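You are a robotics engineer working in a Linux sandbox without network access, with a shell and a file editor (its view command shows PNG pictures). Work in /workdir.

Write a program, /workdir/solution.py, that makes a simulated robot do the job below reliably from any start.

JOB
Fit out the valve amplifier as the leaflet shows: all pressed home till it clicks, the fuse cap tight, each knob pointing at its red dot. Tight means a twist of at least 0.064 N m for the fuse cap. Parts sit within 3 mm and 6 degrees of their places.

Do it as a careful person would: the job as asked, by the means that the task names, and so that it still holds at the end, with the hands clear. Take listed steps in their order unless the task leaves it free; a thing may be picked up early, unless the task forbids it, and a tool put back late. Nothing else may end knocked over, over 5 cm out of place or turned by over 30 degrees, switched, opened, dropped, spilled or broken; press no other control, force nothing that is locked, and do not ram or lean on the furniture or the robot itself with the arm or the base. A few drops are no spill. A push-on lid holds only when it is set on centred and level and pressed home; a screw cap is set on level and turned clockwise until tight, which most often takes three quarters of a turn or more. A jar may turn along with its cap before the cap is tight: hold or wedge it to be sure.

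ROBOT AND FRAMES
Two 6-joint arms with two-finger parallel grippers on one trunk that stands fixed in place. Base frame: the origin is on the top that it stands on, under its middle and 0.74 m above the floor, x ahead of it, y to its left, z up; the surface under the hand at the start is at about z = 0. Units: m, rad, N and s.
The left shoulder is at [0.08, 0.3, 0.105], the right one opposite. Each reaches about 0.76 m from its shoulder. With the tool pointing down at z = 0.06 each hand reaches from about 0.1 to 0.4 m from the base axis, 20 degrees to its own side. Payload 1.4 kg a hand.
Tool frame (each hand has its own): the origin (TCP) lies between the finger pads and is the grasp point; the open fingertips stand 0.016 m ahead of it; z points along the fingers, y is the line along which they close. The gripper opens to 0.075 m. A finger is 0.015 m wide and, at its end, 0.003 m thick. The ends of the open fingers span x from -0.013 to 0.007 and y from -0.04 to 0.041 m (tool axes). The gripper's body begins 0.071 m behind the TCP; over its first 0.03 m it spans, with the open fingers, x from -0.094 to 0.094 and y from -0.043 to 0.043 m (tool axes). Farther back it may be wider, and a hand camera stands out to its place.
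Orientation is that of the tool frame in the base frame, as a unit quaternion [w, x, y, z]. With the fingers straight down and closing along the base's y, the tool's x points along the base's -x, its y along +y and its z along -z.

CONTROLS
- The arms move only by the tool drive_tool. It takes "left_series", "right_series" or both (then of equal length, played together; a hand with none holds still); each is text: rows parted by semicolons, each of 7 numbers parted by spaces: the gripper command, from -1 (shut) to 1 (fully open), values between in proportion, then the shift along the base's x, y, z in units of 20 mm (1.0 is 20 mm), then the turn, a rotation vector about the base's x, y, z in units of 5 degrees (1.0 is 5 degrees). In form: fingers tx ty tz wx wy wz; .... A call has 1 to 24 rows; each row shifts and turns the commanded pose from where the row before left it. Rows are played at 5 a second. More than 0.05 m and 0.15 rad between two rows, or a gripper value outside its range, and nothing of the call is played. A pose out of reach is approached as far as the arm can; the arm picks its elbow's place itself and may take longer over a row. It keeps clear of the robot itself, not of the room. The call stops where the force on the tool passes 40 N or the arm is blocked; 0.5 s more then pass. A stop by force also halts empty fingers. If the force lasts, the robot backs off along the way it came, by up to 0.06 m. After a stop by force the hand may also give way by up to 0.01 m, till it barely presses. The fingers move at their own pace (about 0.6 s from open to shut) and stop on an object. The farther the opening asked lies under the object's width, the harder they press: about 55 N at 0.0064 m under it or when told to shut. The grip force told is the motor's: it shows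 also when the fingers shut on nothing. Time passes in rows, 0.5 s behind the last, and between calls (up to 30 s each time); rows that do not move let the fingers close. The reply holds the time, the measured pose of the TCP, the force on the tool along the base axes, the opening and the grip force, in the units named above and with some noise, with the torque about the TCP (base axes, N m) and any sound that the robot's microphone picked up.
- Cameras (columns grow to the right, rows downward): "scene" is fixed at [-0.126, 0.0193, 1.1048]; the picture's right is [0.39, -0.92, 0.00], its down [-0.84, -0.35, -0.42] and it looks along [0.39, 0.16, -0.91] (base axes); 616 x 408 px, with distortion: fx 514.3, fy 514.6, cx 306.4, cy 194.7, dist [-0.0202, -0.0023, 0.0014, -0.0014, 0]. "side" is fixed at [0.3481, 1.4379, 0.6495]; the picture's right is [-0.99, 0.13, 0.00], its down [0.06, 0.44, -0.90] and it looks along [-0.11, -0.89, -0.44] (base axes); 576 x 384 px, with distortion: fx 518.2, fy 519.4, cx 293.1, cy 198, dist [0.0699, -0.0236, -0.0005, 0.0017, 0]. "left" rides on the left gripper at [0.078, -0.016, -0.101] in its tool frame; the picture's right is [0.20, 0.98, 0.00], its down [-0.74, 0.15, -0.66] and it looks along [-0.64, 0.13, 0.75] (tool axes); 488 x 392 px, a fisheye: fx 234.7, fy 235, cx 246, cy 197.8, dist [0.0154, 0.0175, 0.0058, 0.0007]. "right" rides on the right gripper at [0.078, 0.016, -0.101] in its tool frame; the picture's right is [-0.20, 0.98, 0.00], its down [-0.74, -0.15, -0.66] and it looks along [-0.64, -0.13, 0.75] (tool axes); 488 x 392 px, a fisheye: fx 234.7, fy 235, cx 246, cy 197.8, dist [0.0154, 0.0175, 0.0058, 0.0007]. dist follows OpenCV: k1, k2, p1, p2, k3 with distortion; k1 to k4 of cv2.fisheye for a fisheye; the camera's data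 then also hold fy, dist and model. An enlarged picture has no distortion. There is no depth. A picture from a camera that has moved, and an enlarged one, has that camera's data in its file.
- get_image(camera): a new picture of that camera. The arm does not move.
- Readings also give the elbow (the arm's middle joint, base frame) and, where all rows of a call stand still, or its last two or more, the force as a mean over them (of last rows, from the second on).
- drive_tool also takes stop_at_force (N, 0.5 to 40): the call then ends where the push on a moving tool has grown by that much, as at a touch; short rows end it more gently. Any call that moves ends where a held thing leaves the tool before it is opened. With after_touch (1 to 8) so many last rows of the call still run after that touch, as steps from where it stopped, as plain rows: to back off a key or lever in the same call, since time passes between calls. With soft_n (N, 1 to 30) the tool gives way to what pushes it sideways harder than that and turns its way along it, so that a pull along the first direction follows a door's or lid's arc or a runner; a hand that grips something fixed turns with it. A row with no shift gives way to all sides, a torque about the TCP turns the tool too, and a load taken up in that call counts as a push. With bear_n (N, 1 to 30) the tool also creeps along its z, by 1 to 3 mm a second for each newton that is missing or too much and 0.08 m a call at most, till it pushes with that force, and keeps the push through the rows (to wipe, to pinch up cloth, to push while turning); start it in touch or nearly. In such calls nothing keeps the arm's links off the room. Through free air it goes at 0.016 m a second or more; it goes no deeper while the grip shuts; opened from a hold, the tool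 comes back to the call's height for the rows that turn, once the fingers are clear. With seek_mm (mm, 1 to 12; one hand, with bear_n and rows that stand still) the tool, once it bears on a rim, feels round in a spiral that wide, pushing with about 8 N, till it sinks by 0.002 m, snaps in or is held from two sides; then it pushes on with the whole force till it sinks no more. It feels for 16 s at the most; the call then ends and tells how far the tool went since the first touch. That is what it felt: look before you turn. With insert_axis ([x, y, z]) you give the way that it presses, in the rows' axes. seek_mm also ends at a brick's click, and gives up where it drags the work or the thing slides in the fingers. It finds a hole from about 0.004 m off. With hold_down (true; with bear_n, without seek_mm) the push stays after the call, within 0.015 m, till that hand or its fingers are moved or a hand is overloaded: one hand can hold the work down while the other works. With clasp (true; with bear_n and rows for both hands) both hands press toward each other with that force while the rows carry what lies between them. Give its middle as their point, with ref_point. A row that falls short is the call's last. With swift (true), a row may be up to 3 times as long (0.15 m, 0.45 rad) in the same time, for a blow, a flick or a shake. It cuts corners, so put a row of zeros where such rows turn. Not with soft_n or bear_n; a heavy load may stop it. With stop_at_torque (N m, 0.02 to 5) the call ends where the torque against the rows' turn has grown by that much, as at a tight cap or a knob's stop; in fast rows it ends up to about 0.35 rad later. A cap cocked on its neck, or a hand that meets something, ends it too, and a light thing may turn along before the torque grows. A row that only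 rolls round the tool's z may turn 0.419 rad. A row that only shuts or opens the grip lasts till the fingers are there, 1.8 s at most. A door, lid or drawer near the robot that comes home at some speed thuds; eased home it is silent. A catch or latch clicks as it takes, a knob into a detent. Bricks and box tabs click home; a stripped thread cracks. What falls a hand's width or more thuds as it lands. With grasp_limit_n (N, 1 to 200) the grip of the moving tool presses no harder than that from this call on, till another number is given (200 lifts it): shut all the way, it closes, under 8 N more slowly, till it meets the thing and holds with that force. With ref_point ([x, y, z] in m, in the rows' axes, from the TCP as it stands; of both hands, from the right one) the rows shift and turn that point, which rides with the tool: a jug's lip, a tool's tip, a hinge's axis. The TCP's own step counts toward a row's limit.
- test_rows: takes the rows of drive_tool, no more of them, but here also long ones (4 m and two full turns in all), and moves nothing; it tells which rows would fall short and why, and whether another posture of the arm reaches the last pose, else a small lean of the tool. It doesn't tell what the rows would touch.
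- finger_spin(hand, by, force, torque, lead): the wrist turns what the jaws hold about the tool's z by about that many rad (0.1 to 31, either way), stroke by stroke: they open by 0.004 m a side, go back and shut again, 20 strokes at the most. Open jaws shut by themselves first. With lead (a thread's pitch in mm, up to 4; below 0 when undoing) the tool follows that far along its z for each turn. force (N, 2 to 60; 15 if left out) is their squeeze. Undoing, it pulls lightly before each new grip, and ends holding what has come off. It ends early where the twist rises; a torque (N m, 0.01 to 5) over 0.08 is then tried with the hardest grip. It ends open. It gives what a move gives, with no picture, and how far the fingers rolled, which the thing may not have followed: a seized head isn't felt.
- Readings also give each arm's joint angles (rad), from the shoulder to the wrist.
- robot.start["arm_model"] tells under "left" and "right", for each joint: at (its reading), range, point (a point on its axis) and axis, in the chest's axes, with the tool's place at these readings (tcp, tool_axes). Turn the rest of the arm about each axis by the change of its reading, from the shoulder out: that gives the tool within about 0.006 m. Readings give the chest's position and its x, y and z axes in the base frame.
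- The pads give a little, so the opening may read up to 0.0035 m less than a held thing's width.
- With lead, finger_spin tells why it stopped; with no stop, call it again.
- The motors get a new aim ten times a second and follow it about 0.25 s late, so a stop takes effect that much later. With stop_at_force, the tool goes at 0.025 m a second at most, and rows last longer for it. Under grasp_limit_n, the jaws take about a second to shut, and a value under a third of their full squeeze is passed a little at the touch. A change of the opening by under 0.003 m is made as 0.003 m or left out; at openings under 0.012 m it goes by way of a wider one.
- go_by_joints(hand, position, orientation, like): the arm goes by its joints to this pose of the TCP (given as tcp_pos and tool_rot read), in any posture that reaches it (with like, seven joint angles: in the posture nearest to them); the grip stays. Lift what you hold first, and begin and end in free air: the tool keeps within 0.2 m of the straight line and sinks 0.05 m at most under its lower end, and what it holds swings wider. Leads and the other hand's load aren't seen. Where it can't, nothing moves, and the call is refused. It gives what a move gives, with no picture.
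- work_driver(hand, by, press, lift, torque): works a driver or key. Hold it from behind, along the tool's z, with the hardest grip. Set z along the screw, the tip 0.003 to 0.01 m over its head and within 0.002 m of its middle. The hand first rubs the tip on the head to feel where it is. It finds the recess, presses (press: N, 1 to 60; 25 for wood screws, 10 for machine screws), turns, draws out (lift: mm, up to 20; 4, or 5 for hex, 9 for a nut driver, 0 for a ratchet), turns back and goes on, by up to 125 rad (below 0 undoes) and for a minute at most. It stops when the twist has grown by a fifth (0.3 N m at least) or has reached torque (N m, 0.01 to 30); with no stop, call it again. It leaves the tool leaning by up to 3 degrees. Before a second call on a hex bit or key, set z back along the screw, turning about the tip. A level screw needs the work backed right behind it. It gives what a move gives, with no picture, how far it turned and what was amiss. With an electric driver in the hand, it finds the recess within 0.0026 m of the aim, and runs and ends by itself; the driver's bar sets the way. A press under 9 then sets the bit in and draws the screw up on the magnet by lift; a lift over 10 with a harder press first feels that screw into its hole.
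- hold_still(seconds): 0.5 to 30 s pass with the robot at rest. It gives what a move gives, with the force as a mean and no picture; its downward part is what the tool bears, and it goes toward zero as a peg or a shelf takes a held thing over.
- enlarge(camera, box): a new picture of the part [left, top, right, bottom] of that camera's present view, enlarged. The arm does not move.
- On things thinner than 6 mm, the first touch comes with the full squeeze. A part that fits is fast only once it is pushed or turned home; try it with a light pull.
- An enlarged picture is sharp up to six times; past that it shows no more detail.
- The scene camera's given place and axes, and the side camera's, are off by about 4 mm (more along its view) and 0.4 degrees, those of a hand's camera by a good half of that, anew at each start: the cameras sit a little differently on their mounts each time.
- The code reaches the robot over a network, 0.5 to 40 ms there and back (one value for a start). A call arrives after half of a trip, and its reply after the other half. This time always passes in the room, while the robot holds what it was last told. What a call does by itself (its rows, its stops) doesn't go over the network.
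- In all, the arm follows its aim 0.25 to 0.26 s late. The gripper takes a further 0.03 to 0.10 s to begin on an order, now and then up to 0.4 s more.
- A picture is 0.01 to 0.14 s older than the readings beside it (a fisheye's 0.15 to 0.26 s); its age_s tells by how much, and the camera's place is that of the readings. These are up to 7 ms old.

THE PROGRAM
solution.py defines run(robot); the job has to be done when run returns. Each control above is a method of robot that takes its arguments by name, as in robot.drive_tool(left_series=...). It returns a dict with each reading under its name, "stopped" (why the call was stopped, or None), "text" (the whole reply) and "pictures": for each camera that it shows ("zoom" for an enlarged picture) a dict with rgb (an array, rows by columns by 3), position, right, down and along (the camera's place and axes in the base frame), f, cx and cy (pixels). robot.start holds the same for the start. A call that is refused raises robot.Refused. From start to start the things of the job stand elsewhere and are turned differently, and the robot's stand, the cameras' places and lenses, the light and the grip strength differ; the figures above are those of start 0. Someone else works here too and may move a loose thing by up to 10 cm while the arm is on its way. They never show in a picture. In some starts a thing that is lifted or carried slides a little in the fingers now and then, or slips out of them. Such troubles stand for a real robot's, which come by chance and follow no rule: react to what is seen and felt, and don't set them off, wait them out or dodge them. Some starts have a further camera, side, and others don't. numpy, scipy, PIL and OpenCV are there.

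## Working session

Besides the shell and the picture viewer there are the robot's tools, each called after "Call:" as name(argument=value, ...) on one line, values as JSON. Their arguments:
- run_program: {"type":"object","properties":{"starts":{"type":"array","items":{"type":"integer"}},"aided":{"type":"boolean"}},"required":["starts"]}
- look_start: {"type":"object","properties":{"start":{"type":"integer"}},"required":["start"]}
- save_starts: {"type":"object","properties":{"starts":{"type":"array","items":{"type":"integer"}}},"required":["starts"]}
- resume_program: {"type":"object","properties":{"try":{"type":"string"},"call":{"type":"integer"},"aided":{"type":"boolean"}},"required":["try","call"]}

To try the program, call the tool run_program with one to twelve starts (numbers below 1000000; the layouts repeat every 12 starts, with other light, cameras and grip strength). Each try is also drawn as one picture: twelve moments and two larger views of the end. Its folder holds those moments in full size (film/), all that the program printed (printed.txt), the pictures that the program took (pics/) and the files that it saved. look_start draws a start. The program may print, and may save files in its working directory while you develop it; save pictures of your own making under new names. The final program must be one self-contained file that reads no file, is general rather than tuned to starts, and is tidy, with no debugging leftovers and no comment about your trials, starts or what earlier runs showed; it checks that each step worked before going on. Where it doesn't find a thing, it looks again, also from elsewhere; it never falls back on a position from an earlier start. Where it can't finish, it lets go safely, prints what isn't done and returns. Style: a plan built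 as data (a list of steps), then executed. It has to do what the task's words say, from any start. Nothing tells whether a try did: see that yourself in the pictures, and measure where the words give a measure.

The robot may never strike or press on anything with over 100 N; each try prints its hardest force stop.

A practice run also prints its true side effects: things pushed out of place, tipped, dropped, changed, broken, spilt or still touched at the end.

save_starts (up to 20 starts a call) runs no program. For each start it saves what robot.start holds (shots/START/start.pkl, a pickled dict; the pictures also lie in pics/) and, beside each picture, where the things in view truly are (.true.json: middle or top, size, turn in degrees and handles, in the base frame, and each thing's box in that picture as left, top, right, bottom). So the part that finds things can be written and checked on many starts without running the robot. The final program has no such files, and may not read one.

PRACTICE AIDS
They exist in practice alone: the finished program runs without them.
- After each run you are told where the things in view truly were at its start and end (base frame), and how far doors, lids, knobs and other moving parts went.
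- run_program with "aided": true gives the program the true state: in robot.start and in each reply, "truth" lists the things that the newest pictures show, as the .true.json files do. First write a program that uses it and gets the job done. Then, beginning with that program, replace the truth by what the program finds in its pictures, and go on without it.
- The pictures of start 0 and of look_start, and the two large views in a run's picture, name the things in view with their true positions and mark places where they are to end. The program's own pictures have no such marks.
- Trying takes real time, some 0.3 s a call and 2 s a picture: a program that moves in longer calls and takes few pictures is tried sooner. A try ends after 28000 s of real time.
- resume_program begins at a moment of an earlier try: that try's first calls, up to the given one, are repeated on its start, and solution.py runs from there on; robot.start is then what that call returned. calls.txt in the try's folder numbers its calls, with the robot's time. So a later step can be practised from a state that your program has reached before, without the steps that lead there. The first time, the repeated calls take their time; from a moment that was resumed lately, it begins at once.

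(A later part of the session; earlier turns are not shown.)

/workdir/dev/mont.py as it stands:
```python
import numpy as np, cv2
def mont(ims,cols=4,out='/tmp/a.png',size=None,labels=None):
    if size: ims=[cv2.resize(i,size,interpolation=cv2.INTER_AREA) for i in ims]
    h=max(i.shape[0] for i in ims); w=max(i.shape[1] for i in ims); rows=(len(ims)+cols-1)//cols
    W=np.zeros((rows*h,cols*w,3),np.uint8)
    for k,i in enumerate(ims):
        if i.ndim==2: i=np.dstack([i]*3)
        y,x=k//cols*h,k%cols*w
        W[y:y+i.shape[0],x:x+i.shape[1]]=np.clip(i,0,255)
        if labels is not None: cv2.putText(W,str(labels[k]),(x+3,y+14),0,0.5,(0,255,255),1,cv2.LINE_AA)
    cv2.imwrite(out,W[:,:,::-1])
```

```bash
cd /workdir && cat src/f_arm.py src/g_bench.py
```

```text
# ---------------------------------------------------------------- driving an arm

OPEN = 0.075
REST_SIZES = np.r_[[1.2 * MM] * 3, [0.5 * DEG] * 3]
ERROR_MEAN = np.r_[np.zeros(6), 0, 0.017, 0.023, 0.008, 0, 0, 0.005, 0, 0.001, 0, -0.9 * DEG, 0, np.zeros(6)]
ERROR_SIZES = np.r_[np.array([0.4, 0.7, 1.3, 1.6, 2.0, 2.0]) * DEG, 0, 0.008, 0.01, 0.01, 0.01, 0,
                    [20 * MM] * 3, [0.5 * DEG] * 3, REST_SIZES]


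def step_between(A, B):
    return np.r_[B[:3, 3] - A[:3, 3], rotvec(B[:3, :3] @ A[:3, :3].T)]


class Arm:
    """One arm. Postures are in joint readings; tool poses are true ones, as far as the belief knows them."""

    def __init__(self, robot, side, belief):
        self.robot, self.side, self.belief = robot, side, belief
        self.sign = 1 if side == "left" else -1
        self.base = np.array([0.06, 0.3 * self.sign, 0.105])
        self.camera, self.mount = Camera(robot, side), camera_mount(side)
        self.mount_spread = spread_of((2.3, 2.3, 4.5), (0.25, 0.25, 0.25))
        self.opening, self.q, self.aimed, self.clicked = OPEN, None, None, False
        belief.set(side, ERROR_MEAN, ERROR_SIZES)
        self.read(robot.start)
        self.trust_start()

    def trust_start(self):
        """At the start the TCP's place is read well, though its axes are not."""
        def place(error):
            return frame(p=true_tool(self.base, self.q, error)[:3, 3])
        expected, _, before = self.belief.expect(place, [self.side])
        gain = before @ np.linalg.inv(before + (3 * MM) ** 2 * np.eye(6))
        step = gain @ twist(inv(expected) @ frame(p=self.reading[:3, 3]))
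        self.belief.correct(place, [self.side], expected @ nudge(step), before - gain @ before)

    def read(self, reply):
        w, x, y, z = reply[self.side + "_tool_rot"]
        self.reading = frame(Rotation.from_quat([x, y, z, w]).as_matrix(), reply[self.side + "_tcp_pos"])
        self.width = reply[self.side + "_gripper_width"]
        self.torque = reply[self.side + "_ft_torque"][2]
        self.clicked |= "heard: snap" in reply.get("text", "")
        before, self.q = self.q, solve(self.base, self.reading)
        if before is not None:
            keep = np.exp(-0.03 - norm(self.q - before) / 0.8)
            self.belief.fade(self.belief.index[self.side][-6:], keep, REST_SIZES)
        return reply

    @property
    def tool(self):
        return self.tool_at(self.q)

    @property
    def eye(self):
        return self.tool @ self.mount

    def tool_at(self, q):
        return true_tool(self.base, q, self.belief[self.side])

    def posture_for(self, tool):
        return read_posture(self.base, tool, self.belief[self.side])

    def drive(self, steps, **options):
        """Plays steps of (shift, rotation vector) in the base's axes."""
        grip = np.clip(2 * self.opening / OPEN - 1, -1, 1)
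        rows = [" ".join(f"{v:.4f}" for v in (grip, *step[:3] / 0.02, *step[3:] / (5 * DEG))) for step in np.array(steps)]
        for k in range(0, len(rows), 24):
            reply = self.read(self.robot.drive_tool(**{self.side + "_series": ";".join(rows[k:k + 24])}, **options))
            if reply["stopped"]:
                self.aimed = None
                raise Failure(f"the {self.side} arm was stopped: {reply['stopped']}")

    def wait(self, rows=1, **options):
        self.drive(np.zeros((rows, 6)), **options)

    def set_opening(self, opening, **options):
        self.opening = opening
        self.wait(2, **options)

    def follow(self, readings):
        self.aimed = None
        self.drive([step_between(A, B) for A, B in zip([self.reading, *readings], readings)])

    def glide(self, *postures):
        """Goes through the postures, straight in the joints."""
        readings = []
        for a, b in zip([self.q, *postures], postures):
            for count in itertools.count(1):
                poses = chain(self.base, np.linspace(a, b, count + 1))[-1]
                turned = norm(rotvec(poses[1:, :3, :3] @ poses[:-1, :3, :3].transpose(0, 2, 1)))
                if turned.max() < 0.12 and norm(np.diff(poses[:, :3, 3], axis=0)).max() < 0.03:
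                    break
            readings += list(poses[1:])
        self.follow(readings)

    def slide(self, tool, pace=0.012):
        """Goes straight to a tool pose."""
        q = self.posture_for(tool)
        if slack(q) < -0.05:
            raise Failure("a pose is out of reach")
        goal = chain(self.base, q)[-1]
        way, turned = goal[:3, 3] - self.reading[:3, 3], rotvec(goal[:3, :3] @ self.reading[:3, :3].T)
        count = int(max(norm(way) / pace, norm(turned) / 0.08)) + 1
        self.follow([frame(rotmat(turned * k) @ self.reading[:3, :3], self.reading[:3, 3] + way * k)
                     for k in np.arange(1, count + 1) / count])

    def rise(self, height, pace=0.012):
        """Goes straight up by height, or as far as the arm reaches."""
        for share in (1.0, 0.8, 0.6, 0.4, 0.2):
            if slack(self.posture_for(above(self.tool, share * height))) > -0.02:
                return self.slide(above(self.tool, share * height), pace)

    def reach(self, tool, near=0.6 * MM, tries=4):
        """Goes to a tool pose and makes up for the joints' friction."""
        for _ in range(tries):
            self.slide(tool)
            miss = twist(inv(self.tool) @ tool)
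            if norm(miss[:3]) < near and norm(miss[3:]) < near / 0.05:
                break

    def lean(self, tools, force, trim=np.zeros(3)):
        """Goes through tool poses while pushing straight down: each soft joint is set off as far as it will give."""
        q = self.posture_for(np.array(tools))
        if slack(q).min() < -0.1:
            raise Failure("a pose is out of reach")
        goals = chain(self.base, q + force * levers(q, (0, 0, 0)) / STIFFNESS)[-1]
        first = step_between(self.reading if self.aimed is None else self.aimed, goals[0]) + np.r_[trim, 0, 0, 0]
        count = int(max(norm(first[:3]) / 0.005, norm(first[3:]) / 0.08)) + 1
        steps = [first / count] * count + [step_between(A, B) for A, B in zip(goals, goals[1:])]
        self.drive(steps + [np.zeros(6)] * 2)
        self.aimed = goals[-1]

    def mean_torque(self, count):
        """The torque on the tool about the vertical, as a mean of several readings."""
        readings = []
        for _ in range(count):
            self.wait()
            readings.append(self.torque)
        return np.mean(readings)

    def find_mount(self):
        """Refines where the camera sits on the hand from how it sees the empty fingers."""
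        shape, prior = hand_shape(self.width), inv(self.mount)
        wide = self.camera.wide()
        close = self.camera.close_up(wide, apply(prior, shape.creases[:, 0]))
        carry = carry_spread(self.mount)
        fit = fit_shape([close, wide], shape, prior, carry @ self.mount_spread @ carry.T)
        if fit.share > 0.4:
            self.mount, carry = inv(fit.pose), carry_spread(fit.pose)
            self.mount_spread = carry @ fit.spread @ carry.T + spread_of((0.2, 0.2, 0.2), (0, 0, 0))


# ---------------------------------------------------------------- what stands on the table

class Part:
    """A part of the kit. Its pose is given on its parent: a body, an arm's tool, or (when lost) the base."""

    def __init__(self, part_kind, parent, pose):
        self.kind, self.parent, self.pose, self.fitted = part_kind, parent, pose, False


class Bench:
    """What is known of the things on the table."""

    def __init__(self, belief):
        self.belief, self.bodies = belief, []
        self.parts = [Part(part_kind, body, shift(*np.array(place) * MM)) for part_kind, body, *place in STOCK]
        self.add(TABLE, np.zeros(3), np.zeros(3))

    def add(self, body, place, sizes):
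        self.bodies = [other for other in self.bodies if other is not body] + [body]
        self.belief.set(body.name, place, sizes)

    def move(self, part, parent, pose):
        if part.parent in self.bodies and part.parent not in STANDS:
            self.bodies.remove(part.parent)
        part.parent, part.pose = parent, pose

    def single_out(self, part, place, rest, sizes):
        """Makes a part a body of its own, whose place is learnt by itself."""
        self.move(part, Body(f"{part.kind.name} {self.parts.index(part)}", Shape(), rest, None), frame())
        self.add(part.parent, place, sizes)

    def pose(self, body):
        if isinstance(body, Arm):
            return body.tool
        return frame() if body is None else flat(*self.belief[body.name]) @ body.rest

    def pose_of(self, thing):
        return self.pose(thing.parent) @ thing.pose

    def parts_on(self, parent, but=()):
        return [part for part in self.parts if part.parent is parent and part not in but]

    def dressed(self, body, but=()):
        shape = Shape().add(body.shape, frame())
        for part in self.parts_on(body, but):
            shape.add(part.kind.shape, part.pose)
        return shape

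    def landmarks(self, body):
        points = self.dressed(body).creases[:, 0]
        return apply(self.pose(body), points[::max(len(points) // 150, 1)])

    def solids(self, but=()):
        """The bodies with the bulk of their parts, as (shape, pose)."""
        found = []
        for body in self.bodies:
            shape = Shape().add(body.shape, frame())
            for part in self.parts_on(body, but):
                shape.add(bulk(part.kind), part.pose)
            if body not in but and (len(shape.tubes) or shape.hulls):
                found.append((shape, self.pose(body)))
        return found

    def obstacles(self, arm, but=()):
        return self.solids(but) + [(Shape().post(60, -300 * arm.sign, 65, 0, 450), frame())]

    def covers(self, eye, arm=None, but=()):
        """What may hide things from a camera, as (shape, pose in the camera's frame, margin)."""
        found = [(shape, inv(eye) @ pose, 1.5 * MM) for shape, pose in self.solids([TABLE, *but])]
        if arm:
            found.append((hand_solid(arm.width), inv(arm.mount), MM))
            found += [(bulk(part.kind), inv(arm.mount) @ part.pose, MM) for part in self.parts_on(arm, but)]
        return found

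    def sight(self, arm, body, pictures, but=(), start=None):
        """Finds a body with its parts in a hand's pictures, and learns from it where body and hand are."""
        def model(error, place):
            return inv(true_tool(arm.base, arm.q, error) @ arm.mount) @ flat(*place) @ body.rest

        names = [arm.side, body.name]
        prior, _, spread = self.belief.expect(model, names)
        ground = [] if body in STANDS else STANDS
        covers = self.covers(arm.eye, arm, [body, *ground])
        fit = fit_shape(pictures, self.dressed(body, but), prior, spread, covers, start)
        seen = fit.share > 0.33 and fit.count > (200 if body in STANDS else 20)
        if seen:
            self.belief.correct(model, names, fit.pose, fit.spread)
        return seen

    def take_bearings(self, arm, picture):
        """Learns where the hand is from whichever large body it sees best."""
        views = [(outlook(arm, arm.tool[None], self.landmarks(body))[0] - norm(self.pose(body)[:3, 3] - arm.tool[:3, 3]),
                  body) for body in STANDS if body in self.bodies]
        for view, body in sorted(views, key=lambda pair: -pair[0]):
            if view > 0.15 and self.sight(arm, body, [picture]):
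                break


# ---------------------------------------------------------------- choosing poses and ways

def clearances(arm, postures, balls, solids):
    """For each posture and each solid, the least distance from the hand and forearm to it."""
    if len(postures) > 100:
        return np.concatenate([clearances(arm, some, balls, solids) for some in np.array_split(postures, 2)])
    frames = chain(arm.base, postures)
    tools = arm.tool_at(postures)
    points = np.einsum("nij,pj->npi", tools[:, :3, :3], balls[:, :3]) + tools[:, None, :3, 3]
    elbow, wrist, knuckle = (F[:, :3, 3] for F in frames[2:5])
    links = np.stack([knuckle, wrist, (2 * wrist + elbow) / 3, (wrist + 2 * elbow) / 3], 1)
    points, radii = np.concatenate([points, links], 1), np.r_[balls[:, 3], [0.055] * 4]
    return np.concatenate([(shape.gaps(apply(inv(pose), points.reshape(-1, 3))).reshape(-1, *points.shape[:2])
                            - radii).min(2) for shape, pose in solids]).T


def crowding(gaps, wanted):
    return (np.maximum(1 - gaps / wanted, 0) ** 2).sum(-1)


HIGH_POSTURES = [(-0.2, 1.35, 1.45), (-0.7, 1.7, 1.45), (-0.5, 1.0, 1.45)]


def route(arm, goal, balls, solids):
    """Postures that lead to goal: as short a way as keeps well off everything."""
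    def raised(q, high, share):
        return np.r_[q[0], q[1:4] + share * (np.array(high) - q[1:4]), q[4:]]

    ways = [[goal]]
    for high, share in itertools.product(HIGH_POSTURES, (0.35, 0.7, 1.0)):
        ways.append([raised(arm.q, high, share), raised(goal, high, share), goal])
    best, least = None, np.inf
    for way in ways:
        legs = list(zip([arm.q, *way], way))
        length = sum(abs(b - a).max() for a, b in legs)
        if length < least:
            path = np.concatenate([np.linspace(a, b, int(abs(b - a).max() / 0.05) + 2) for a, b in legs])
            gaps = clearances(arm, path, balls, solids)
            cost = length + 3 * crowding(gaps, 0.03).sum()
            if cost < least and (gaps > np.minimum(3 * MM, gaps[[0, -1]].min(0) - MM)).all():
                best, least = way, cost
    if best is None:
        raise Failure("no free way")
    return best


def outlook(arm, tools, points):
    """How well the camera sees these points beside the fingers, from 0 to about 1, for each tool pose."""
    local = np.einsum("nji,npj->npi", tools[:, :3, :3], points - tools[:, None, :3, 3])
    rays = unit(local - arm.mount[:3, 3])
    across, down, ahead = np.moveaxis(rays @ arm.mount[:3, :3], -1, 0)
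    tips = arm.mount[:3, 3] + rays * (0.11 / np.maximum(rays[..., 2:], 0.05))
    free = (tips[..., 0] > 0.008) | ((abs(tips[..., 1]) > 0.04) & (tips[..., 0] > -0.05))
    return np.sqrt((free & (abs(across) < 0.75) & (abs(down) < 0.66) & (ahead > 0)).mean(1))


def rate(arm, tools, lifts, opening, solids, landmarks=None):
    """A cost for working at each tool pose and these heights above it; infinite where it can't be done."""
    postures = np.stack([arm.posture_for(above(tools, lift)) for lift in lifts], 1)
    room = slack(postures).min(1)
    cost, good = np.full(len(tools), np.inf), np.flatnonzero(room > 0.03)
    if len(good):
        gaps = clearances(arm, postures[good].reshape(-1, 6), hand_balls(opening), solids)
        gaps = gaps.reshape(len(good), len(lifts), -1).min(1)
        cost[good] = (4 * crowding(gaps, 0.016) + 3 * np.maximum(1 - room[good] / 0.2, 0) ** 2
                      + 0.1 * postures[good, 0, 5] ** 2 + 0.3 * np.maximum(postures[good, 0, 1] - 0.5, 0)
                      + np.where(gaps.min(1) < MM, np.inf, 0))
        if landmarks is not None:
            cost[good] += 1.5 * (1 - outlook(arm, tools[good], landmarks))
    return cost
```

```bash
cd /workdir && cat src/h_job.py
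```

```text
# ---------------------------------------------------------------- finding things

View = namedtuple("View", "camera picture eye arm")
Find = namedtuple("Find", "likeness view close pose rest")
LOOSE = spread_of((5, 5, 7), (2, 2, 3))
BENCH_AREA = np.array([(0.05, -0.75), (0.5, 0.75)])


def around(point, reach):
    return np.array([point[:2] - reach, point[:2] + reach])


def overlap(a, b):
    return np.array([np.maximum(a[0], b[0]), np.minimum(a[1], b[1])])


class Scout:
    """The robot as it moves its arms about and looks for things."""

    def __init__(self, robot):
        self.robot, self.belief = robot, Belief()
        self.arms = [Arm(robot, side, self.belief) for side in ("left", "right")]
        self.bench = Bench(self.belief)

    def travel(self, arm, goal):
        held = [np.pad(skin(part.kind, part.pose), ((0, 0), (0, 1))) for part in self.bench.parts_on(arm)]
        balls = np.concatenate([hand_balls(max(arm.opening, arm.width)), *held])
        for _ in range(3):
            arm.glide(*route(arm, goal, balls, self.bench.obstacles(arm)))
            if abs(arm.q - goal).max() < 0.12:
                return
        raise Failure(f"the {arm.side} arm does not get there")

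    def park(self, but=None):
        for arm in self.arms:
            if arm is not but and abs(arm.q - arm.parked).max() > 0.15:
                self.travel(arm, arm.parked)

    def vantage(self, spot):
        """Takes a hand to where it looks down on a spot from well above, and gives that arm."""
        options, R = [], pointing(YAWS[:, None], np.array([-30, -15, 0, 15]) * DEG).reshape(-1, 3, 3)
        for arm in self.arms:
            sight = unit(arm.mount[:3, :3] @ (0, -0.25, 1))
            tools = np.concatenate([frame(R, spot - R @ (arm.mount[:3, 3] + sight * far)) for far in (0.32, 0.36)])
            cost = rate(arm, tools, [0], OPEN, self.bench.obstacles(arm)) + 3 * (1 + tools[:, 2, :3] @ sight)
            cost += 3 * norm(spot - arm.base) + np.where(tools[:, 2, 3] < 0.17, np.inf, 0)
            options.append((cost.min(), arm, arm.posture_for(tools[np.argmin(cost)])))
        cost, arm, posture = min(options, key=lambda option: option[0])
        if np.isfinite(cost):
            self.park(but=arm)
            if not self.bench.parts_on(arm):
                arm.opening = OPEN
            self.travel(arm, posture)
            arm.wait()
            return arm

    def fixed_views(self, area):
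        self.park()
        for name in ("scene", "side"):
            if name in self.robot.start["pictures"]:
                camera = Camera(self.robot, name)
                picture = camera.wide()
                yield View(camera, picture, picture.pose, None), area

    def hand_views(self, area):
        """Views from above that cover an area, from its middle outward."""
        middle, counts = area.mean(0), np.maximum(np.round((area[1] - area[0]) / 0.32 - 0.5), 0)
        spots = middle + 0.16 * np.array(list(itertools.product(*[np.arange(-n, n + 1) for n in counts])))
        spots = np.unique(np.minimum(spots, (0.34, np.inf)), axis=0)
        for spot in spots[np.argsort(norm(spots - middle))]:
            arm = self.vantage(np.r_[spot, 0])
            if arm:
                picture = arm.camera.wide()
                self.bench.take_bearings(arm, picture)
                yield View(arm.camera, picture, arm.eye, arm), overlap(area, around(spot, 0.3))

    def search(self, view, shape, options, but):
        """The best likeness of a shape in a view. The options are (rest, area, yaws, whether a pose is possible)."""
        back, covers = inv(view.eye), self.bench.covers(view.eye, view.arm, but)
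        large = np.ptp(shape.creases[:, 0], axis=0).max() > 0.15
        hints = [(score, flat(*place), rest, possible) for rest, area, yaws, possible in options for score, *place
                 in scan(view.picture, view.eye, shape, rest, area, yaws, 2.5 if large else 1.6)]
        tried = []
        for _, place, rest, possible in sorted(hints, key=lambda hint: -hint[0]):
            pose = place @ rest
            if len(tried) < 30 and possible(pose) and all(
                    norm(pose[:3, 3] - other[:3, 3]) > 0.008 or norm(pose[:3, :3] - other[:3, :3]).max() > 0.25
                    for other in (done @ its_rest for _, done, its_rest in tried)):
                fit = settle([view.picture], shape, back @ pose, back @ pose, LOOSE, covers, (2.5, 1.6, 1.0, 0.8))
                tried.append((likeness(view.picture, shape, fit.pose, covers), place, rest))
        tried.sort(key=lambda hint: -hint[0])
        best, looked = Find(0.0, view, None, None, None), []
        for clear, place, rest in tried:
            if len(looked) < 3 and clear > 0.7 * tried[0][0] and all(norm(place[:3, 3] - p) > 0.02 for p in looked):
                looked.append(place[:3, 3])
                close = view.camera.close_up(view.picture, apply(back @ place @ rest, 1.2 * shape.creases[:, 0]), 370)
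                for quarter in range(4):
                    pose = fit_shape([close], shape, back @ place @ flat(0, 0, quarter * np.pi / 2) @ rest, LOOSE, covers).pose
                    best = max(best, Find(likeness(close, shape, pose, covers), view, close, pose, rest), key=lambda f: f[0])
        return best

    def learn(self, body, find):
        """Takes a found body's place into the belief."""
        view = find.view
        place = place_of(view.eye @ find.pose @ inv(body.rest))
        if view.arm and body is not LEAFLET:
            self.bench.add(body, place, (0.03, 0.03, 8 * DEG))
            self.bench.sight(view.arm, body, [view.picture, find.close], start=find.pose)
        else:
            far = norm(find.pose[:3, 3])
            doubt = (0.003 + 0.006 * far) * far / view.eye[2, 3]
            self.bench.add(body, place, (doubt, doubt, 1.5 * DEG))

    def free(self, points, but):
        return all(shape.gaps(apply(inv(pose), points)).min() > 0 for shape, pose in self.bench.solids(but))

    def locate(self, body, area):
        """Looks for a large body with the fixed cameras, then with the hands'. Tells whether it was found."""
        def possible(pose):
            return self.free(apply(pose, [(x, y, -0.005) for x in (-0.05, 0, 0.05) for y in (-0.06, 0, 0.06)]), but)

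        but = [body, TABLE] + [other for other in self.bench.bodies if other.clear is None]
        for view, part_of_area in itertools.chain(self.fixed_views(area), self.hand_views(area)):
            find = self.search(view, self.bench.dressed(body), [(body.rest, part_of_area, YAWS, possible)], but)
            if find.likeness > body.clear:
                self.learn(body, find)
                return True
        return False

    def rests(self, part_kind, area):
        """Where and how a loose part may stand or lie within an area, as options for a search."""
        def borne(level):
            def possible(pose):
                points = apply(pose, np.outer(np.array([0.15, 0.5, 0.85]) * part_kind.high, UP))
                return self.free(points, []) and not self.free(np.r_[points[1, :2], level - 0.002][None], [])
            return possible

        options = []
        for body in (TABLE, *STANDS):
            level, region = body.rest[2, 3], area
            if body is not TABLE:
                points = apply(self.bench.pose(body), body.shape.creases[:, 0])[:, :2]
                region = overlap(area, (points.min(0), points.max(0)))
            options.append((above(lying(part_kind), level), region, YAWS, borne(level)))
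            if part_kind.low == 0 or body is BLOCK:
                options.append((shift(0, 0, level), region, YAWS[:1], borne(level)))
        return options

    def hunt(self, part):
        """Looks for a lost part from several sides, first near where it was, then farther off."""
        for reach in (0.2, 0.36):
            for view, area in self.hand_views(around(part.pose[:3, 3], reach)):
                find = self.search(view, part.kind.shape, self.rests(part.kind, area), [])
                if find.likeness > (0.18 if part.kind.low else 0.25):
                    if part.kind is KNOB and tilt_of(find.rest) < 0.1:
                        find = find._replace(pose=find.pose @ flat(0, 0, pointer_turn(find.close, find.pose)))
                    self.bench.single_out(part, np.zeros(3), find.rest, np.ones(3))
                    return self.learn(part.parent, find)
        raise Failure(f"the {part.kind.name} is nowhere to be seen")

    def survey(self):
        """Lifts the arms out of the way, gauges the hands' cameras and finds what stands on the table."""
        for arm in self.arms:
            arm.glide(np.r_[arm.q[0], 0, 1.45, 1.45, 0, 0])
            for opening in (0.045, OPEN):
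                arm.set_opening(opening)
                arm.wait()
                arm.find_mount()
            arm.glide(arm.parked)
        for body in STANDS:
            if not self.locate(body, BENCH_AREA):
                raise Failure(f"the {body.name} is nowhere to be seen")
        self.locate(LEAFLET, np.array([(0.4, -0.75), (0.7, 0.75)]))


# ---------------------------------------------------------------- handling parts

# Where a part is to go. It first meets something at the height entry above there, and has to find
# its way in at the height catch, unless it is within lead of the axis.
Place = namedtuple("Place", "parent pose entry catch lead cost", defaults=(0.0, 0.0, 0.0, 0.0))
Way = namedtuple("Way", "cost arm part grasp place setting")
PLAY = 0.014
APPROACH = 0.06
LIGHT = 2.0
HARDEST_GRIP = 200
STROKE = 5
IN_HAND = spread_of((1.2, 0.3, 1.2), (0.4, 2, 0.4))
SLID = spread_of((5, 0.3, 5), (0.4, 8, 0.4))


def stands(pose):
    return tilt_of(pose) < 30 * DEG


def from_above(grasp):
    return tilt_of(grasp) > 142 * DEG


def grasps(part_kind, upright):
    """The tool's poses on a part that are worth trying, each of them to be turned about its axis."""
    if upright:
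        leans = [0] if part_kind is CAP else [-20, -10, 0, 10, 20, 30]
        return frame(pointing(0, np.array(leans) * DEG), (0, 0, part_kind.hold))
    R = pointing(0, np.r_[-120:-40:5, 45:125:5] * DEG)
    heights = (min(0.9 * part_kind.high, part_kind.hold + 0.006), 0.33 * part_kind.high)
    return np.concatenate([frame(R, (0, 0, z)) for z in heights]) @ shift(0, 0, min(part_kind.radius - 0.0197, 0))


def opening_for(part_kind, upright):
    return (part_kind.width if upright else 2 * part_kind.radius) + PLAY


def clear_top(part_kind, pose):
    """How far the hand must rise from its hold for the fingertips to stand well above the part."""
    return 0.028 + (part_kind.high - part_kind.hold if stands(pose) else part_kind.radius)


def centred(pose):
    """A held part's pose, moved into the plane midway between the fingers."""
    return frame(swing(pose[:3, 2], unit(pose[:3, 2] * (1, 0, 1))) @ pose[:3, :3], pose[:3, 3] * (1, 0, 1))


class Handler(Scout):
    """The robot as it picks parts up and sets them down."""

    def __init__(self, robot):
        super().__init__(robot)
        self.shifted = None

    def choose(self, parts, places):
        """The best arm, part, grasp, place and setting-down there; None if there is none."""
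        bench, best = self.bench, Way(np.inf, *[None] * 5)
        for arm, part in itertools.product(self.arms, parts):
            if part.parent in self.arms and part.parent is not arm:
                continue
            pose, solids = bench.pose_of(part), bench.obstacles(arm, [part])
            holds = inv(part.pose)[None] if part.parent is arm else grasps(part.kind, stands(pose))
            opening = opening_for(part.kind, from_above(holds[0]))
            holds = frame(turn(2, YAWS))[:, None] @ holds
            if part.parent is arm:
                taking = np.where(YAWS == 0, 0, np.inf)[:, None]
            else:
                top = clear_top(part.kind, pose)
                taking = rate(arm, pose @ holds.reshape(-1, 4, 4), (0, top / 2, top), opening, solids,
                              bench.landmarks(part.parent)).reshape(holds.shape[:2])
                taking += 3 * np.arccos(-(pose @ holds)[..., 2, 2].clip(-1, 1)) ** 2
            for place in places if np.isfinite(taking).any() else ():
                goal, setting = bench.pose_of(place), np.full(taking.shape, np.inf)
                fixed = part.kind is KNOB or not stands(goal)
                worth = np.isfinite(taking) if fixed else np.isfinite(taking).any(0) & np.ones(taking.shape, bool)
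                lifts = (0, place.entry, max(place.entry + 0.015, clear_top(part.kind, goal)))
                setting[worth] = rate(arm, goal @ holds[worth], lifts, opening, solids,
                                      None if place.parent is TABLE else bench.landmarks(place.parent))
                if part.kind is CAP and place.parent is CHASSIS:
                    setting = np.max([np.roll(setting, k, 0) for k in range(STROKE + 1)], 0)
                cost = taking[:, None] + setting[None] + place.cost
                if fixed:
                    cost[~np.eye(len(YAWS), dtype=bool)] = np.inf
                i, j, k = np.unravel_index(np.argmin(cost), cost.shape)
                if cost[i, j, k] < best.cost:
                    best = Way(cost[i, j, k], arm, part, holds[i, k], place, holds[j, k])
        return best if best.arm else None

    def approach(self, arm, tool):
        """Goes to about APPROACH above a tool pose, from where the hand can see whether the way down is free."""
        self.park(but=arm)
        postures = [arm.posture_for(above(tool, share * APPROACH)) for share in (1.0, 0.7, 0.4, 0.0)]
        posture = next((q for q in postures if slack(q) > -0.12), None)
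        if posture is None:
            raise Failure("a pose is out of reach")
        self.travel(arm, posture.clip(LOWEST + 0.04, HIGHEST - 0.04))

    def pictures(self, arm, part):
        """A wide picture and a close one of a part."""
        arm.wait()
        wide = arm.camera.wide()
        return [wide, arm.camera.close_up(wide, skin(part.kind, inv(arm.eye) @ self.bench.pose_of(part)))]

    def confirm(self, arm, body, pictures, but=()):
        if body is TABLE:
            self.bench.take_bearings(arm, pictures[0])
        elif not self.bench.sight(arm, body, pictures, but):
            self.shifted = body
            raise Failure(f"the {body.name} is not where it was")

    def see_loose(self, arm, part):
        """Finds the part that is about to be taken."""
        bench, pictures = self.bench, self.pictures(arm, part)
        if part.parent in STANDS:
            self.confirm(arm, part.parent, pictures, [part])
            pose = bench.pose_of(part)
            bench.single_out(part, place_of(pose), shift(0, 0, pose[2, 3]), (1.5 * MM, 1.5 * MM, 2 * DEG))
        else:
            bench.take_bearings(arm, pictures[0])
            self.belief.loosen(self.belief.index[part.parent.name], (0.5 * MM, 0.5 * MM, DEG))
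        if part.kind is KNOB and stands(part.parent.rest):
            turned = pointer_turn(pictures[1], inv(arm.eye) @ bench.pose_of(part))
            self.belief.mean[self.belief.index[part.parent.name][2]] += turned * (abs(turned) > 15 * DEG)
        if not bench.sight(arm, part.parent, pictures[::-1]):
            bench.move(part, None, bench.pose_of(part))
            raise Failure(f"the {part.kind.name} is not where it was")

    def take(self, way, places):
        arm, part, bench = way.arm, way.part, self.bench
        top = clear_top(part.kind, bench.pose_of(part))
        arm.opening = opening_for(part.kind, from_above(way.grasp))
        self.approach(arm, above(bench.pose_of(part) @ way.grasp, top))
        self.see_loose(arm, part)
        way = self.choose([part], places)
        if way is None or way.arm is not arm:
            return
        self.travel(arm, arm.posture_for(above(bench.pose_of(part) @ way.grasp, top + 0.004)))
        for height in (top - 0.008, 0.002, 0):
            self.see_loose(arm, part)
            arm.reach(above(bench.pose_of(part) @ way.grasp, height))
        arm.set_opening(0, grasp_limit_n=HARDEST_GRIP)
        arm.wait(2)
        if not part.kind.width - 0.0045 < arm.width < 2 * part.kind.radius + 0.002:
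            arm.set_opening(opening_for(part.kind, False))
            raise Failure(f"the fingers missed the {part.kind.name}")
        bench.move(part, arm, centred(inv(arm.tool) @ bench.pose_of(part)))
        arm.rise(0.015, pace=0.005)
        arm.rise(max(top - 0.015, 0.02))

    def check_grip(self, arm):
        """Tells whether the arm still has its part; if not, the part counts as lost from here."""
        part = self.bench.parts_on(arm)[0]
        if arm.width < part.kind.width - 0.0045:
            self.bench.move(part, None, self.bench.pose_of(part))
        return part.parent is arm

    def watch(self, way):
        """Finds the place and the held part in one view."""
        arm, part = way.arm, way.part
        pictures = self.pictures(arm, part)
        if not self.check_grip(arm):
            raise Failure(f"the {part.kind.name} slipped out")
        self.confirm(arm, way.place.parent, pictures)
        prior, covers = centred(part.pose), self.bench.covers(arm.eye, arm, [part, *self.bench.bodies])
        carry, fits = carry_spread(inv(prior)), []
        for spread in (IN_HAND, SLID):
            spread = carry @ spread @ carry.T + spread_of((0, 0, 0), (0, 0, 4))
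            fits.append(fit_shape(pictures[::-1], part.kind.shape, inv(arm.mount) @ prior, spread, covers))
        fit = fits[1] if fits[1].share > fits[0].share + 0.06 else fits[0]
        if fit.share > 0.3:
            part.pose = arm.mount @ fit.pose

    def aim(self, way, height, turned=0.0):
        """The tool pose that has the held part on its place's axis at this height."""
        goal, part = above(self.bench.pose_of(way.place), height) @ flat(0, 0, turned), way.part
        if part.kind is KNOB:
            return goal @ inv(part.pose)
        R = (goal @ way.setting)[:3, :3]
        R = swing(R @ part.pose[:3, 2], goal[:3, 2]) @ R
        return frame(R, goal[:3, 3] - R @ part.pose[:3, 3])

    def offset(self, way):
        """How far the part's foot is from its place."""
        return self.bench.pose_of(way.part)[:3, 3] - self.bench.pose_of(way.place)[:3, 3]

    def bring(self, part, places):
        """Carries a held part to just above the best of the places and gives the way chosen."""
        for first in (True, False):
            way = self.choose([part], places)
            if way is None:
                raise Failure(f"the {part.kind.name} can't be set down as it is held")
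            if first:
                self.approach(way.arm, self.aim(way, way.place.entry + 0.015))
            else:
                self.travel(way.arm, way.arm.posture_for(self.aim(way, way.place.entry + 0.015)))
            self.watch(way)
        way.arm.reach(self.aim(way, way.place.entry + 0.005))
        self.watch(way)
        if way.place.catch < way.place.entry:
            way.arm.reach(self.aim(way, way.place.entry + 0.002))
            way.arm.slide(self.aim(way, way.place.catch + 0.006), pace=0.004)
            self.watch(way)
        way.arm.reach(self.aim(way, way.place.catch + 0.003))
        return way

    def push(self, way, force, trim=0.0, stir=0.0):
        """Aims the held part at its place's axis, as deep as it is now, and pushes it down with this force.

        A share (trim) of what it is off is made up for good; stir is the radius of a spiral that closes on the axis.
        Gives how far it sank.
        """
        off = self.offset(way)
        tool = self.aim(way, off[2])
        spiral = [shift(*(stir * k / 20 * np.array([np.cos(k), np.sin(k), 0]))) @ tool for k in range(20, 0, -1)]
        way.arm.lean((spiral if stir else []) + [tool], force, -trim * off * (1, 1, 0))
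        return off[2] - self.offset(way)[2]

    def sink(self, way):
        """Lets the held part down until it bears lightly on something."""
        rests = 0
        while rests < 2 and self.offset(way)[2] > -0.006:
            sunk = self.push(way, LIGHT + 0.5 * rests, trim=0.5 * (rests == 0))
            rests = 0 if sunk > 0.7 * MM else rests + 1

    def enter(self, way):
        """Lets the held part down onto its place and feels round, pressing lightly, until it is in."""
        for count, stir in enumerate((0, 3, 4, 4, 5, 5, 6, 3, 4, 5, 6)):
            if stir and count % 2 == 0:
                self.watch(way)
            if stir:
                self.push(way, LIGHT, trim=0.7, stir=stir * MM)
            self.sink(way)
            off = self.offset(way)
            if not way.place.catch or off[2] < way.place.catch - 1.7 * MM or norm(off[:2]) < way.place.lead:
                return
        raise Failure(f"the {way.part.kind.name} does not go in")

    def release(self, way):
        """Takes the load off the part, lets go of it where it is meant to be and lifts the hand clear."""
        arm, part, place = way.arm, way.part, way.place
        for _ in range(2):
            self.push(way, 0)
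        arm.set_opening(opening_for(part.kind, from_above(way.setting)))
        arm.wait()
        if place.parent is TABLE:
            spot = place_of(self.bench.pose_of(part) @ inv(lying(part.kind)))
            self.bench.single_out(part, spot, lying(part.kind), (8 * MM, 8 * MM, 5 * DEG))
        else:
            self.bench.move(part, place.parent, place.pose)
        arm.rise(clear_top(part.kind, self.bench.pose_of(part)))

    def homes(self, part_kind):
        """The free places in the stock where this kind of part can stand."""
        places = [Place(body, shift(*np.array(spot) * MM), *[-part_kind.low - spot[2] * MM] * 2)
                  for other, body, *spot in STOCK if other is part_kind or other.low == part_kind.low < 0]
        return [place for place in places if self.free(apply(self.bench.pose_of(place), [(0, 0, 0.016)]), [])]

    def beds(self, part):
        """Places on the table nearby where a part would lie so that it can be taken for standing up."""
        bench, places = self.bench, []
        start = bench.pose_of(part)[:3, 3]
        arm = min(self.arms, key=lambda arm: norm(start - arm.base))
        hold = grasps(part.kind, False)[18]
        for step in itertools.product(np.arange(-3, 4) * 0.035, repeat=2):
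            spot = start[:2] + step
            pose = flat(*spot, np.arctan2(*(arm.base[:2] - spot)[::-1])) @ lying(part.kind)
            if self.free(skin(part.kind, pose)[:, None] + 0.02 * np.array(
                    [(1, 0, 0), (-1, 0, 0), (0, 1, 0), (0, -1, 0)]), [part, TABLE]):
                cost = rate(arm, frame(turn(2, YAWS[::12])) @ hold, (0,), OPEN, [])
                places.append(Place(TABLE, pose, cost=cost.min() + 5 * norm(np.array(step))))
        return sorted(places, key=lambda place: place.cost)[:12]
```

```bash
cd /workdir && cat dev/hooks.py dev/lib.py; echo ------; cat dev/x6.py; echo -----; cat dev/x7.py; echo ----; cat dev/f1.py
```

```text
# ======== dev hooks
import pickle, time, os
np.set_printoptions(precision=2,suppress=True,linewidth=200)
LOG=[]; VERB=True
class Spy:
    def __init__(s,robot): s._r=robot; s.start=robot.start; s.Refused=robot.Refused; s.n=0; s.truth=list(robot.start.get('truth',[])); s.last_truth=[]
    def __getattr__(s,name):
        f=getattr(s._r,name)
        def call(**k):
            r=f(**k); s.n+=1
            if 'truth' in r: s.last_truth=r['truth']
            ex=[l for l in r['text'].split('\n') if not l.startswith(('left_','right_','chest','time','left joints','right joints','Picture','picture','stops so far'))]
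            if (ex and name not in('get_image','enlarge')) or r['stopped']: print(f'   !{s.n}',name,[e[:170] for e in ex])
            return r
        return call
def tw(T): d=twist(T); return f'{(d[:3]/MM).round(1)} {(d[3:]/DEG).round(1)}'
_fit=fit_shape
def fit_shape(pictures,shape,prior,spread,covers=(),**k):
    t=time.time(); f=_fit(pictures,shape,prior,spread,covers,**k)
    who=__import__('sys')._getframe(1).f_code.co_name
    LOG.append(dict(who=who,pics=[p.data for p in pictures],prior=prior,spread=spread,fit=tuple(f),n=SPY.n,shape=shape.__dict__,covers=[(c.__dict__,p,m) for c,p,m in covers],truth=SPY.last_truth))
    if VERB: print(f'     fit#{len(LOG)-1} {who} call {SPY.n} share {f.share:.2f} n {f.count} step {tw(inv(prior)@f.pose)} {time.time()-t:.1f}s')
    return f
def save_log():
    for l in LOG:
        for p in l['pics']:
            if 'rgb' in p and 'jpg' not in p: p['jpg']=cv2.imencode('.jpg',p['rgb'],[cv2.IMWRITE_JPEG_QUALITY,97,cv2.IMWRITE_JPEG_SAMPLING_FACTOR,cv2.IMWRITE_JPEG_SAMPLING_FACTOR_444])[1]
    pickle.dump([{**l,'pics':[{k:v for k,v in p.items() if k!='rgb'} for p in l['pics']]} for l in LOG],open('log.pkl','wb'))
def true_survey(job,T):
    def find(n): return [t for t in T if n in t['name']]
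    def fr(t): return flat(*t['centre'][:2],t['yaw']*DEG)
    rng=np.random.default_rng(0); b=job.bench
    for body,F in ((CHASSIS,fr(find('chassis')[0])),(BOARD,fr(find('fuse cap')[0])@shift(-0.058,0,0)),(BLOCK,fr(find('rectif')[0])@shift(-0.035,0,0))):
        b.add(body,np.r_[F[:2,3],yaw_of(F)],(6*MM,6*MM,1*DEG))
    b.fixtures.append((LEAFLET.shape,fr(find('leaflet')[0]) if find('leaflet') else flat(0.55,-0.07,-90*DEG)))
    lying=[t for t in find('output') if t['centre'][2]<0.03]
    for k,(kd,body,*p) in enumerate(STOCK):
        if not (k==0 and lying): b.parts.append(Part(kd,body,shift(*np.array(p)*MM)))
    return lying
def show(job,arm,tag,name=None):
    r=arm.wait(3); s=arm.side
    print(f'  {tag}: call {SPY.n} tool {(arm.tool[:3,3]/MM).round(1)} F {r.get(s+"_mean force",r[s+"_contact_force"])} Tq {r[s+"_ft_torque"]} w {arm.width} ff {r[s+"_finger_force"]}')
def truth_in_chassis(name):
    T=SPY.last_truth; C=SPY.C
    for t in T:
        if name in t['name'] and 'chassis' not in t['name']:
            p=apply(inv(C),t['centre'])/MM
            if norm(p[:2]-SPY.at[:2,3]/MM)<25: print('     truth',t['name'],p.round(1),'tilt',t.get('tilt'),'yaw',round(wrap(t['yaw']*DEG-yaw_of(C))/DEG),t.get('foot_top_z'))
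def begin(robot):
    global SPY
    SPY=Spy(robot); job=Job(SPY)
    for a in job.arms:
        a.glide(np.r_[a.q[0],0,1.45,1.45,0,0]); a.glide(np.array([1.5*a.sign,-0.05,1.25,1.45,0,0]))
    r=SPY.get_image(camera='scene'); T=r['truth']+SPY.truth
    t=[t for t in T if 'chassis' in t['name']][0]; SPY.C=flat(*t['centre'][:2],t['yaw']*DEG)
    job.lying=true_survey(job,T)
    for a in job.arms:
        for w in (0.075,0.045):
            a.set_opening(w); a.wait(1); a.find_mount()
        print(a.side,'mount',((a.mount-camera_mount(a.side))[:3,3]/MM).round(1))
    return job
import os; os.environ["OMP_NUM_THREADS"]=os.environ["OPENBLAS_NUM_THREADS"]="1"
import glob,pickle,sys,time
for f in sorted(glob.glob('/workdir/src/[a-y]*.py')): exec(compile(open(f).read(),f,'exec'))
from mont import mont
np.set_printoptions(precision=4,suppress=True,linewidth=170)
def draw(pic,items,scale=1,gain=1.0):
    im=cv2.resize(np.clip(pic.rgb*float(gain),0,255).astype(np.uint8),None,fx=scale,fy=scale,interpolation=cv2.INTER_CUBIC)
    for k,(shape,pose,covers) in enumerate(items):
        e=visible_edges(pic,shape,pose,covers)
        for u,v in (e.pixels+0.5)*scale-0.5: cv2.circle(im,(int(u*8),int(v*8)),6,[(0,255,255),(255,0,255),(255,255,0),(0,255,0)][k%4],-1,cv2.LINE_AA,3)
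    return im
def mkshape(d):
    s=Shape(); s.__dict__.update(d); return s
def load(path):
    L=pickle.load(open(path,'rb'))
    for l in L:
        l['P']=lambda l=l:[Picture({**p,'rgb':cv2.imdecode(p['jpg'],1)}) for p in l['pics']]
        l['S']=mkshape(l['shape']); l['C']=[(mkshape(c),p,m) for c,p,m in l['covers']]; l['fit']=Fit(*l['fit'])
    return L
def tw(T): d=twist(T); return f'{(d[:3]/MM).round(1)} {(d[3:]/DEG).round(1)}'
def data(path):
    D=pickle.load(open(path,'rb'))
    for d in D: d['P']=lambda d=d:Picture({**d['pic'],'rgb':cv2.imdecode(d['pic']['jpg'],1)})
    return D
cv2.setNumThreads(1)
LAY={0:((.293,.282,-83),(.245,.55,-90),(.286,-.048,-59),(.137,.647,35),(.556,.133,-84)),1:((.251,.059,0),(.245,.35,-90),(.29,-.169,-71),(.116,.435,-5),(.56,-.07,-86)),
2:((.302,.084,-99),(.245,.35,-90),(.241,-.215,-96),None,(.554,-.063,-96)),3:((.269,.071,82),(.25,.347,-96),(.245,-.25,-104),(.17,.448,-20),(.557,-.059,-90)),
4:((.277,.288,-83),(.195,.55,-90),(.271,-.025,-90),(.06,.631,170),(.527,.141,-92)),5:((.252,.278,-90),(.245,.55,-90),(.256,-.03,-85),(.107,.595,-10),(.534,.087,-92)),
6:((.245,.277,-80),(.245,.55,-90),(.243,-.035,-93),(.118,.65,146),(.533,.176,-103)),7:((.24,.085,79),(.245,.35,-90),(.283,-.254,-87),(.161,.449,162),(.53,-.107,-97)),
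8:((.247,.021,-166),(.259,.349,-87),(.324,-.249,-88),None,(.551,-.039,-89)),9:((.291,-.221,-74),(.245,.05,-90),(.267,-.551,-110),(.125,.148,47),(.566,-.413,-95)),
10:((.286,.32,85),(.251,.598,-89),(.313,-.003,-88),(.11,.678,99),(.548,.144,-84)),11:((.248,.069,3),(.245,.35,-90),(.25,-.173,-61),(.123,.43,41),(.562,-.068,-86))}
class Fake:
    def __init__(s): s.start=pickle.load(open('/workdir/shots/0/start.pkl','rb'))
def fake_job(k):
    job=Job(Fake()); L=LAY[k]
    for a in job.arms: a.q=np.array([2.2*a.sign,-0.05,1.25,1.45,0,0])
    for body,p in zip((CHASSIS,BLOCK,BOARD,None,LEAFLET),L):
        if body: job.bench.add(body,np.r_[p[:2],p[2]*DEG],(MM,MM,DEG))
    if not job.bench.parts:
        for kd,body,*p in STOCK: job.bench.parts.append(Part(kd,body,shift(*np.array(p)*MM)))
    return job
------
def run(robot):
    global VERB,GRIP
    VERB=False
    try:
        job=begin(robot)
        for step in (PLAN[7],PLAN[8]):
            way=job.choose(step); SPY.at=step.seat
            arm,part=way.arm,way.part; s=arm.side
            print('==',step.label,arm.side,round(way.cost,2),'lean',np.degrees(np.arccos(-way.grasp[2,2])).round(),'call',SPY.n)
            for a in job.arms:
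                if a is not arm and abs(a.q[0]-1.5*a.sign)>0.1: job.park(a)
            job.take(way); job.bring(step,way)
            def rel():
                P=job.offset(step,part); return f"{(P[:3,3]/MM).round(1)} tilt {(P[:2,2]/DEG).round(1)} yaw {yaw_of(P)/DEG:.1f}"
            nm={'fuse':'ceramic','fuse cap':'fuse cap','knob':'knob'}[part.kind.name]
            def state(tag):
                pics=job.look(arm,CHASSIS,(part.kind,job.bench.pose_of(part))); f=job.see_held(arm,part,pics)
                print('    part vs seat',tag,rel(),round(f.share,2)); truth_in_chassis(nm)
            H=lambda: job.offset(step,part)[2,3]
            job.sink(step,way,2)
            for k,r in enumerate((3,4,4,5,5,6,4,5,6)):
                if H()<part.kind.entry-1.5*MM: break
                if k%2==1: state('rim')
                job.push(step,way,2,trim=0.7,stir=r*MM); job.sink(step,way,2)
            print('   SEARCHES',k,rel())
            job.push(step,way,0)
            if part.kind is CAP:
                state('on')
                def tq(n=6): return np.mean([arm.wait()[s+'_ft_torque'][2] for _ in range(n)]).round(3)
                def tool(a): return job.aim(arm,part,above(job.bench.pose(CHASSIS)@step.seat,H()),frame(turn(2,-a))@way.setting)
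                def regrip(g):
                    arm.lean([arm.tool],0); arm.set_opening(0.03); arm.reach(tool(0),tries=2); arm.set_opening(0,grasp_limit_n=g); arm.wait(3)
                g=16; tot=0; arm.set_opening(0,grasp_limit_n=g)
                for stroke in range(30):
                    r=arm.lean([tool(a*5*DEG) for a in range(16)],2); T=tq()
                    a=wrap(yaw_of(tool(0))-yaw_of(arm.tool)); tot+=a/DEG
                    print('   stroke',stroke,'turned',round(tot),'Tq',T,rel(),'ff',r[s+'_finger_force'],'w',arm.width,r['stopped']); SPY.get_image(camera=s); truth_in_chassis(nm)
                    regrip(g)
                    if T>0.06: break
                for g in (16,25,40,200):
                    regrip(g); print('  grip',g,'rest',tq())
                    for a in (1,2,4,6,9,12,20,30):
                        r=arm.lean([tool(a*DEG)],2); T=tq(3); SPY.get_image(camera=s)
                        print('     ',a,'Tq',T,'ff',r[s+'_finger_force'],[(t['yaw'],t['foot_top_z']) for t in SPY.last_truth if nm in t['name']])
                arm.lean([arm.tool],0)
            arm.set_opening(part.kind.width+PLAY); arm.wait(1)
            part.parent,part.pose=CHASSIS,step.seat
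            arm.slide(above(arm.tool,job.clear_top(part.kind)))
            job.look(arm,CHASSIS,(part.kind,job.bench.pose_of(part))); truth_in_chassis(nm)
    except Failure as e: print('FAIL',e)
    finally: save_log()
    print(' '*1500)
-----
def run(robot):
    global VERB
    VERB=True; D=[]
    def keep(tag,pic,pose=None,**k):
        d={kk:v for kk,v in pic.data.items() if kk!='rgb'}
        d['jpg']=cv2.imencode('.jpg',pic.rgb,[cv2.IMWRITE_JPEG_QUALITY,97,cv2.IMWRITE_JPEG_SAMPLING_FACTOR,cv2.IMWRITE_JPEG_SAMPLING_FACTOR_444])[1]
        D.append(dict(tag=tag,pic=d,pose=pic.pose if pose is None else pose,truth=SPY.last_truth,**k))
    try:
        job=begin(robot); b=job.bench
        for a in job.arms: a.set_opening(OPEN)
        print(list(robot.start['pictures']))
        for name in ('scene','side'):
            if name not in robot.start['pictures']: continue
            cam=Camera(SPY,name); w=cam.wide(); keep(name,w,places={x.name:b.belief[x.name].copy() for x in b.bodies},leaflet=b.fixtures[-1][1],all=SPY.truth+SPY.last_truth)
            for body in b.bodies:
                keep(name+' '+body.name,cam.close_up(w,apply(inv(w.pose),job.landmarks(body))))
        spots=[b.pose(BLOCK)[:3,3]+0.13*np.array([np.cos(a),np.sin(a),0]) for a in np.radians([135,225,45])]+[b.pose(BOARD)[:3,3],b.pose(CHASSIS)[:3,3]]
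        for k,spot in enumerate(spots):
            arm,q=job.vantage(spot)
            if arm is None: print('no vantage',k); continue
            for a in job.arms:
                if a is not arm and abs(a.q[0]-1.5*a.sign)>0.1: job.park(a)
            job.travel(arm,q); arm.wait(); w=arm.camera.wide()
            print('spot',k,spot,arm.side,q)
            for body in b.bodies:
                if outlook(arm,arm.tool[None],job.landmarks(body))[0]>0.5: print('  ',body.name,b.sight(arm,body,[w]))
            keep(f'hand {k}',w,arm.eye,mount=arm.mount,width=arm.width,places={x.name:b.belief[x.name].copy() for x in b.bodies},spot=spot)
            for t in job.lying:
                p=apply(inv(arm.eye),np.array(t['centre'])+0.06*np.r_[np.eye(3),-np.eye(3)])
                if k<3 and w.inside(w.project(p)).all(): keep(f'hand {k} lying',arm.camera.close_up(w,p),arm.eye)
            if k==3: keep('hand 3 board',arm.camera.close_up(w,apply(inv(arm.eye),job.landmarks(BOARD))),arm.eye)
    except Failure as e: print('FAIL',e)
    finally: pickle.dump(D,open('data.pkl','wb'))
    print(' '*1500)
----
from lib import *
rest=shift(0,0,15.4*MM)@frame(turn(1,90.7*DEG))@shift(0,0,-32.75*MM)
LL=np.r_[-120:-35:5,40:125:5]*DEG
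def sh(c): return ' '.join(f'{l/DEG:.0f}:{c:.1f}' for l,c in zip(LL,c) if c<12)
for k in range(12):
    if not LAY[k][3]: continue
    job=fake_job(k); b=job.bench; del b.parts[:3]; S=b.solids(); p=LAY[k][3]; W=flat(p[0],p[1],p[2]*DEG)@rest
    for arm in job.arms:
      for h in (0.048,0.025):
        holds=frame(pointing(YAWS[:,None],LL),(0,0,h))@shift(0,0,-0.004)
        tk=rate(arm,W@holds.reshape(-1,4,4),np.outer([0,0.02,0.045],UP),0.044,S,apply(W,OUTPUT.shape.creases[::8,0])).reshape(holds.shape[:2])
        if not np.isfinite(tk).any(): continue
        print(k,arm.side,h,'take',sh(tk.min(0)))
        if h>0.03:
            se=np.min([rate(arm,b.pose(BLOCK)@shift(x*MM,y*MM,0)@holds.reshape(-1,4,4),np.outer([0,0.01,0.06],UP),0.044,S,job.landmarks(BLOCK)).reshape(holds.shape[:2]) for x,y in ((-35,-60),(-35,60),(35,0))],0)
            print('      set',sh(se.min(0)),' BEST',(tk.min(0)+se.min(0)).min().round(1),round(LL[np.argmin(tk.min(0)+se.min(0))]/DEG))
```

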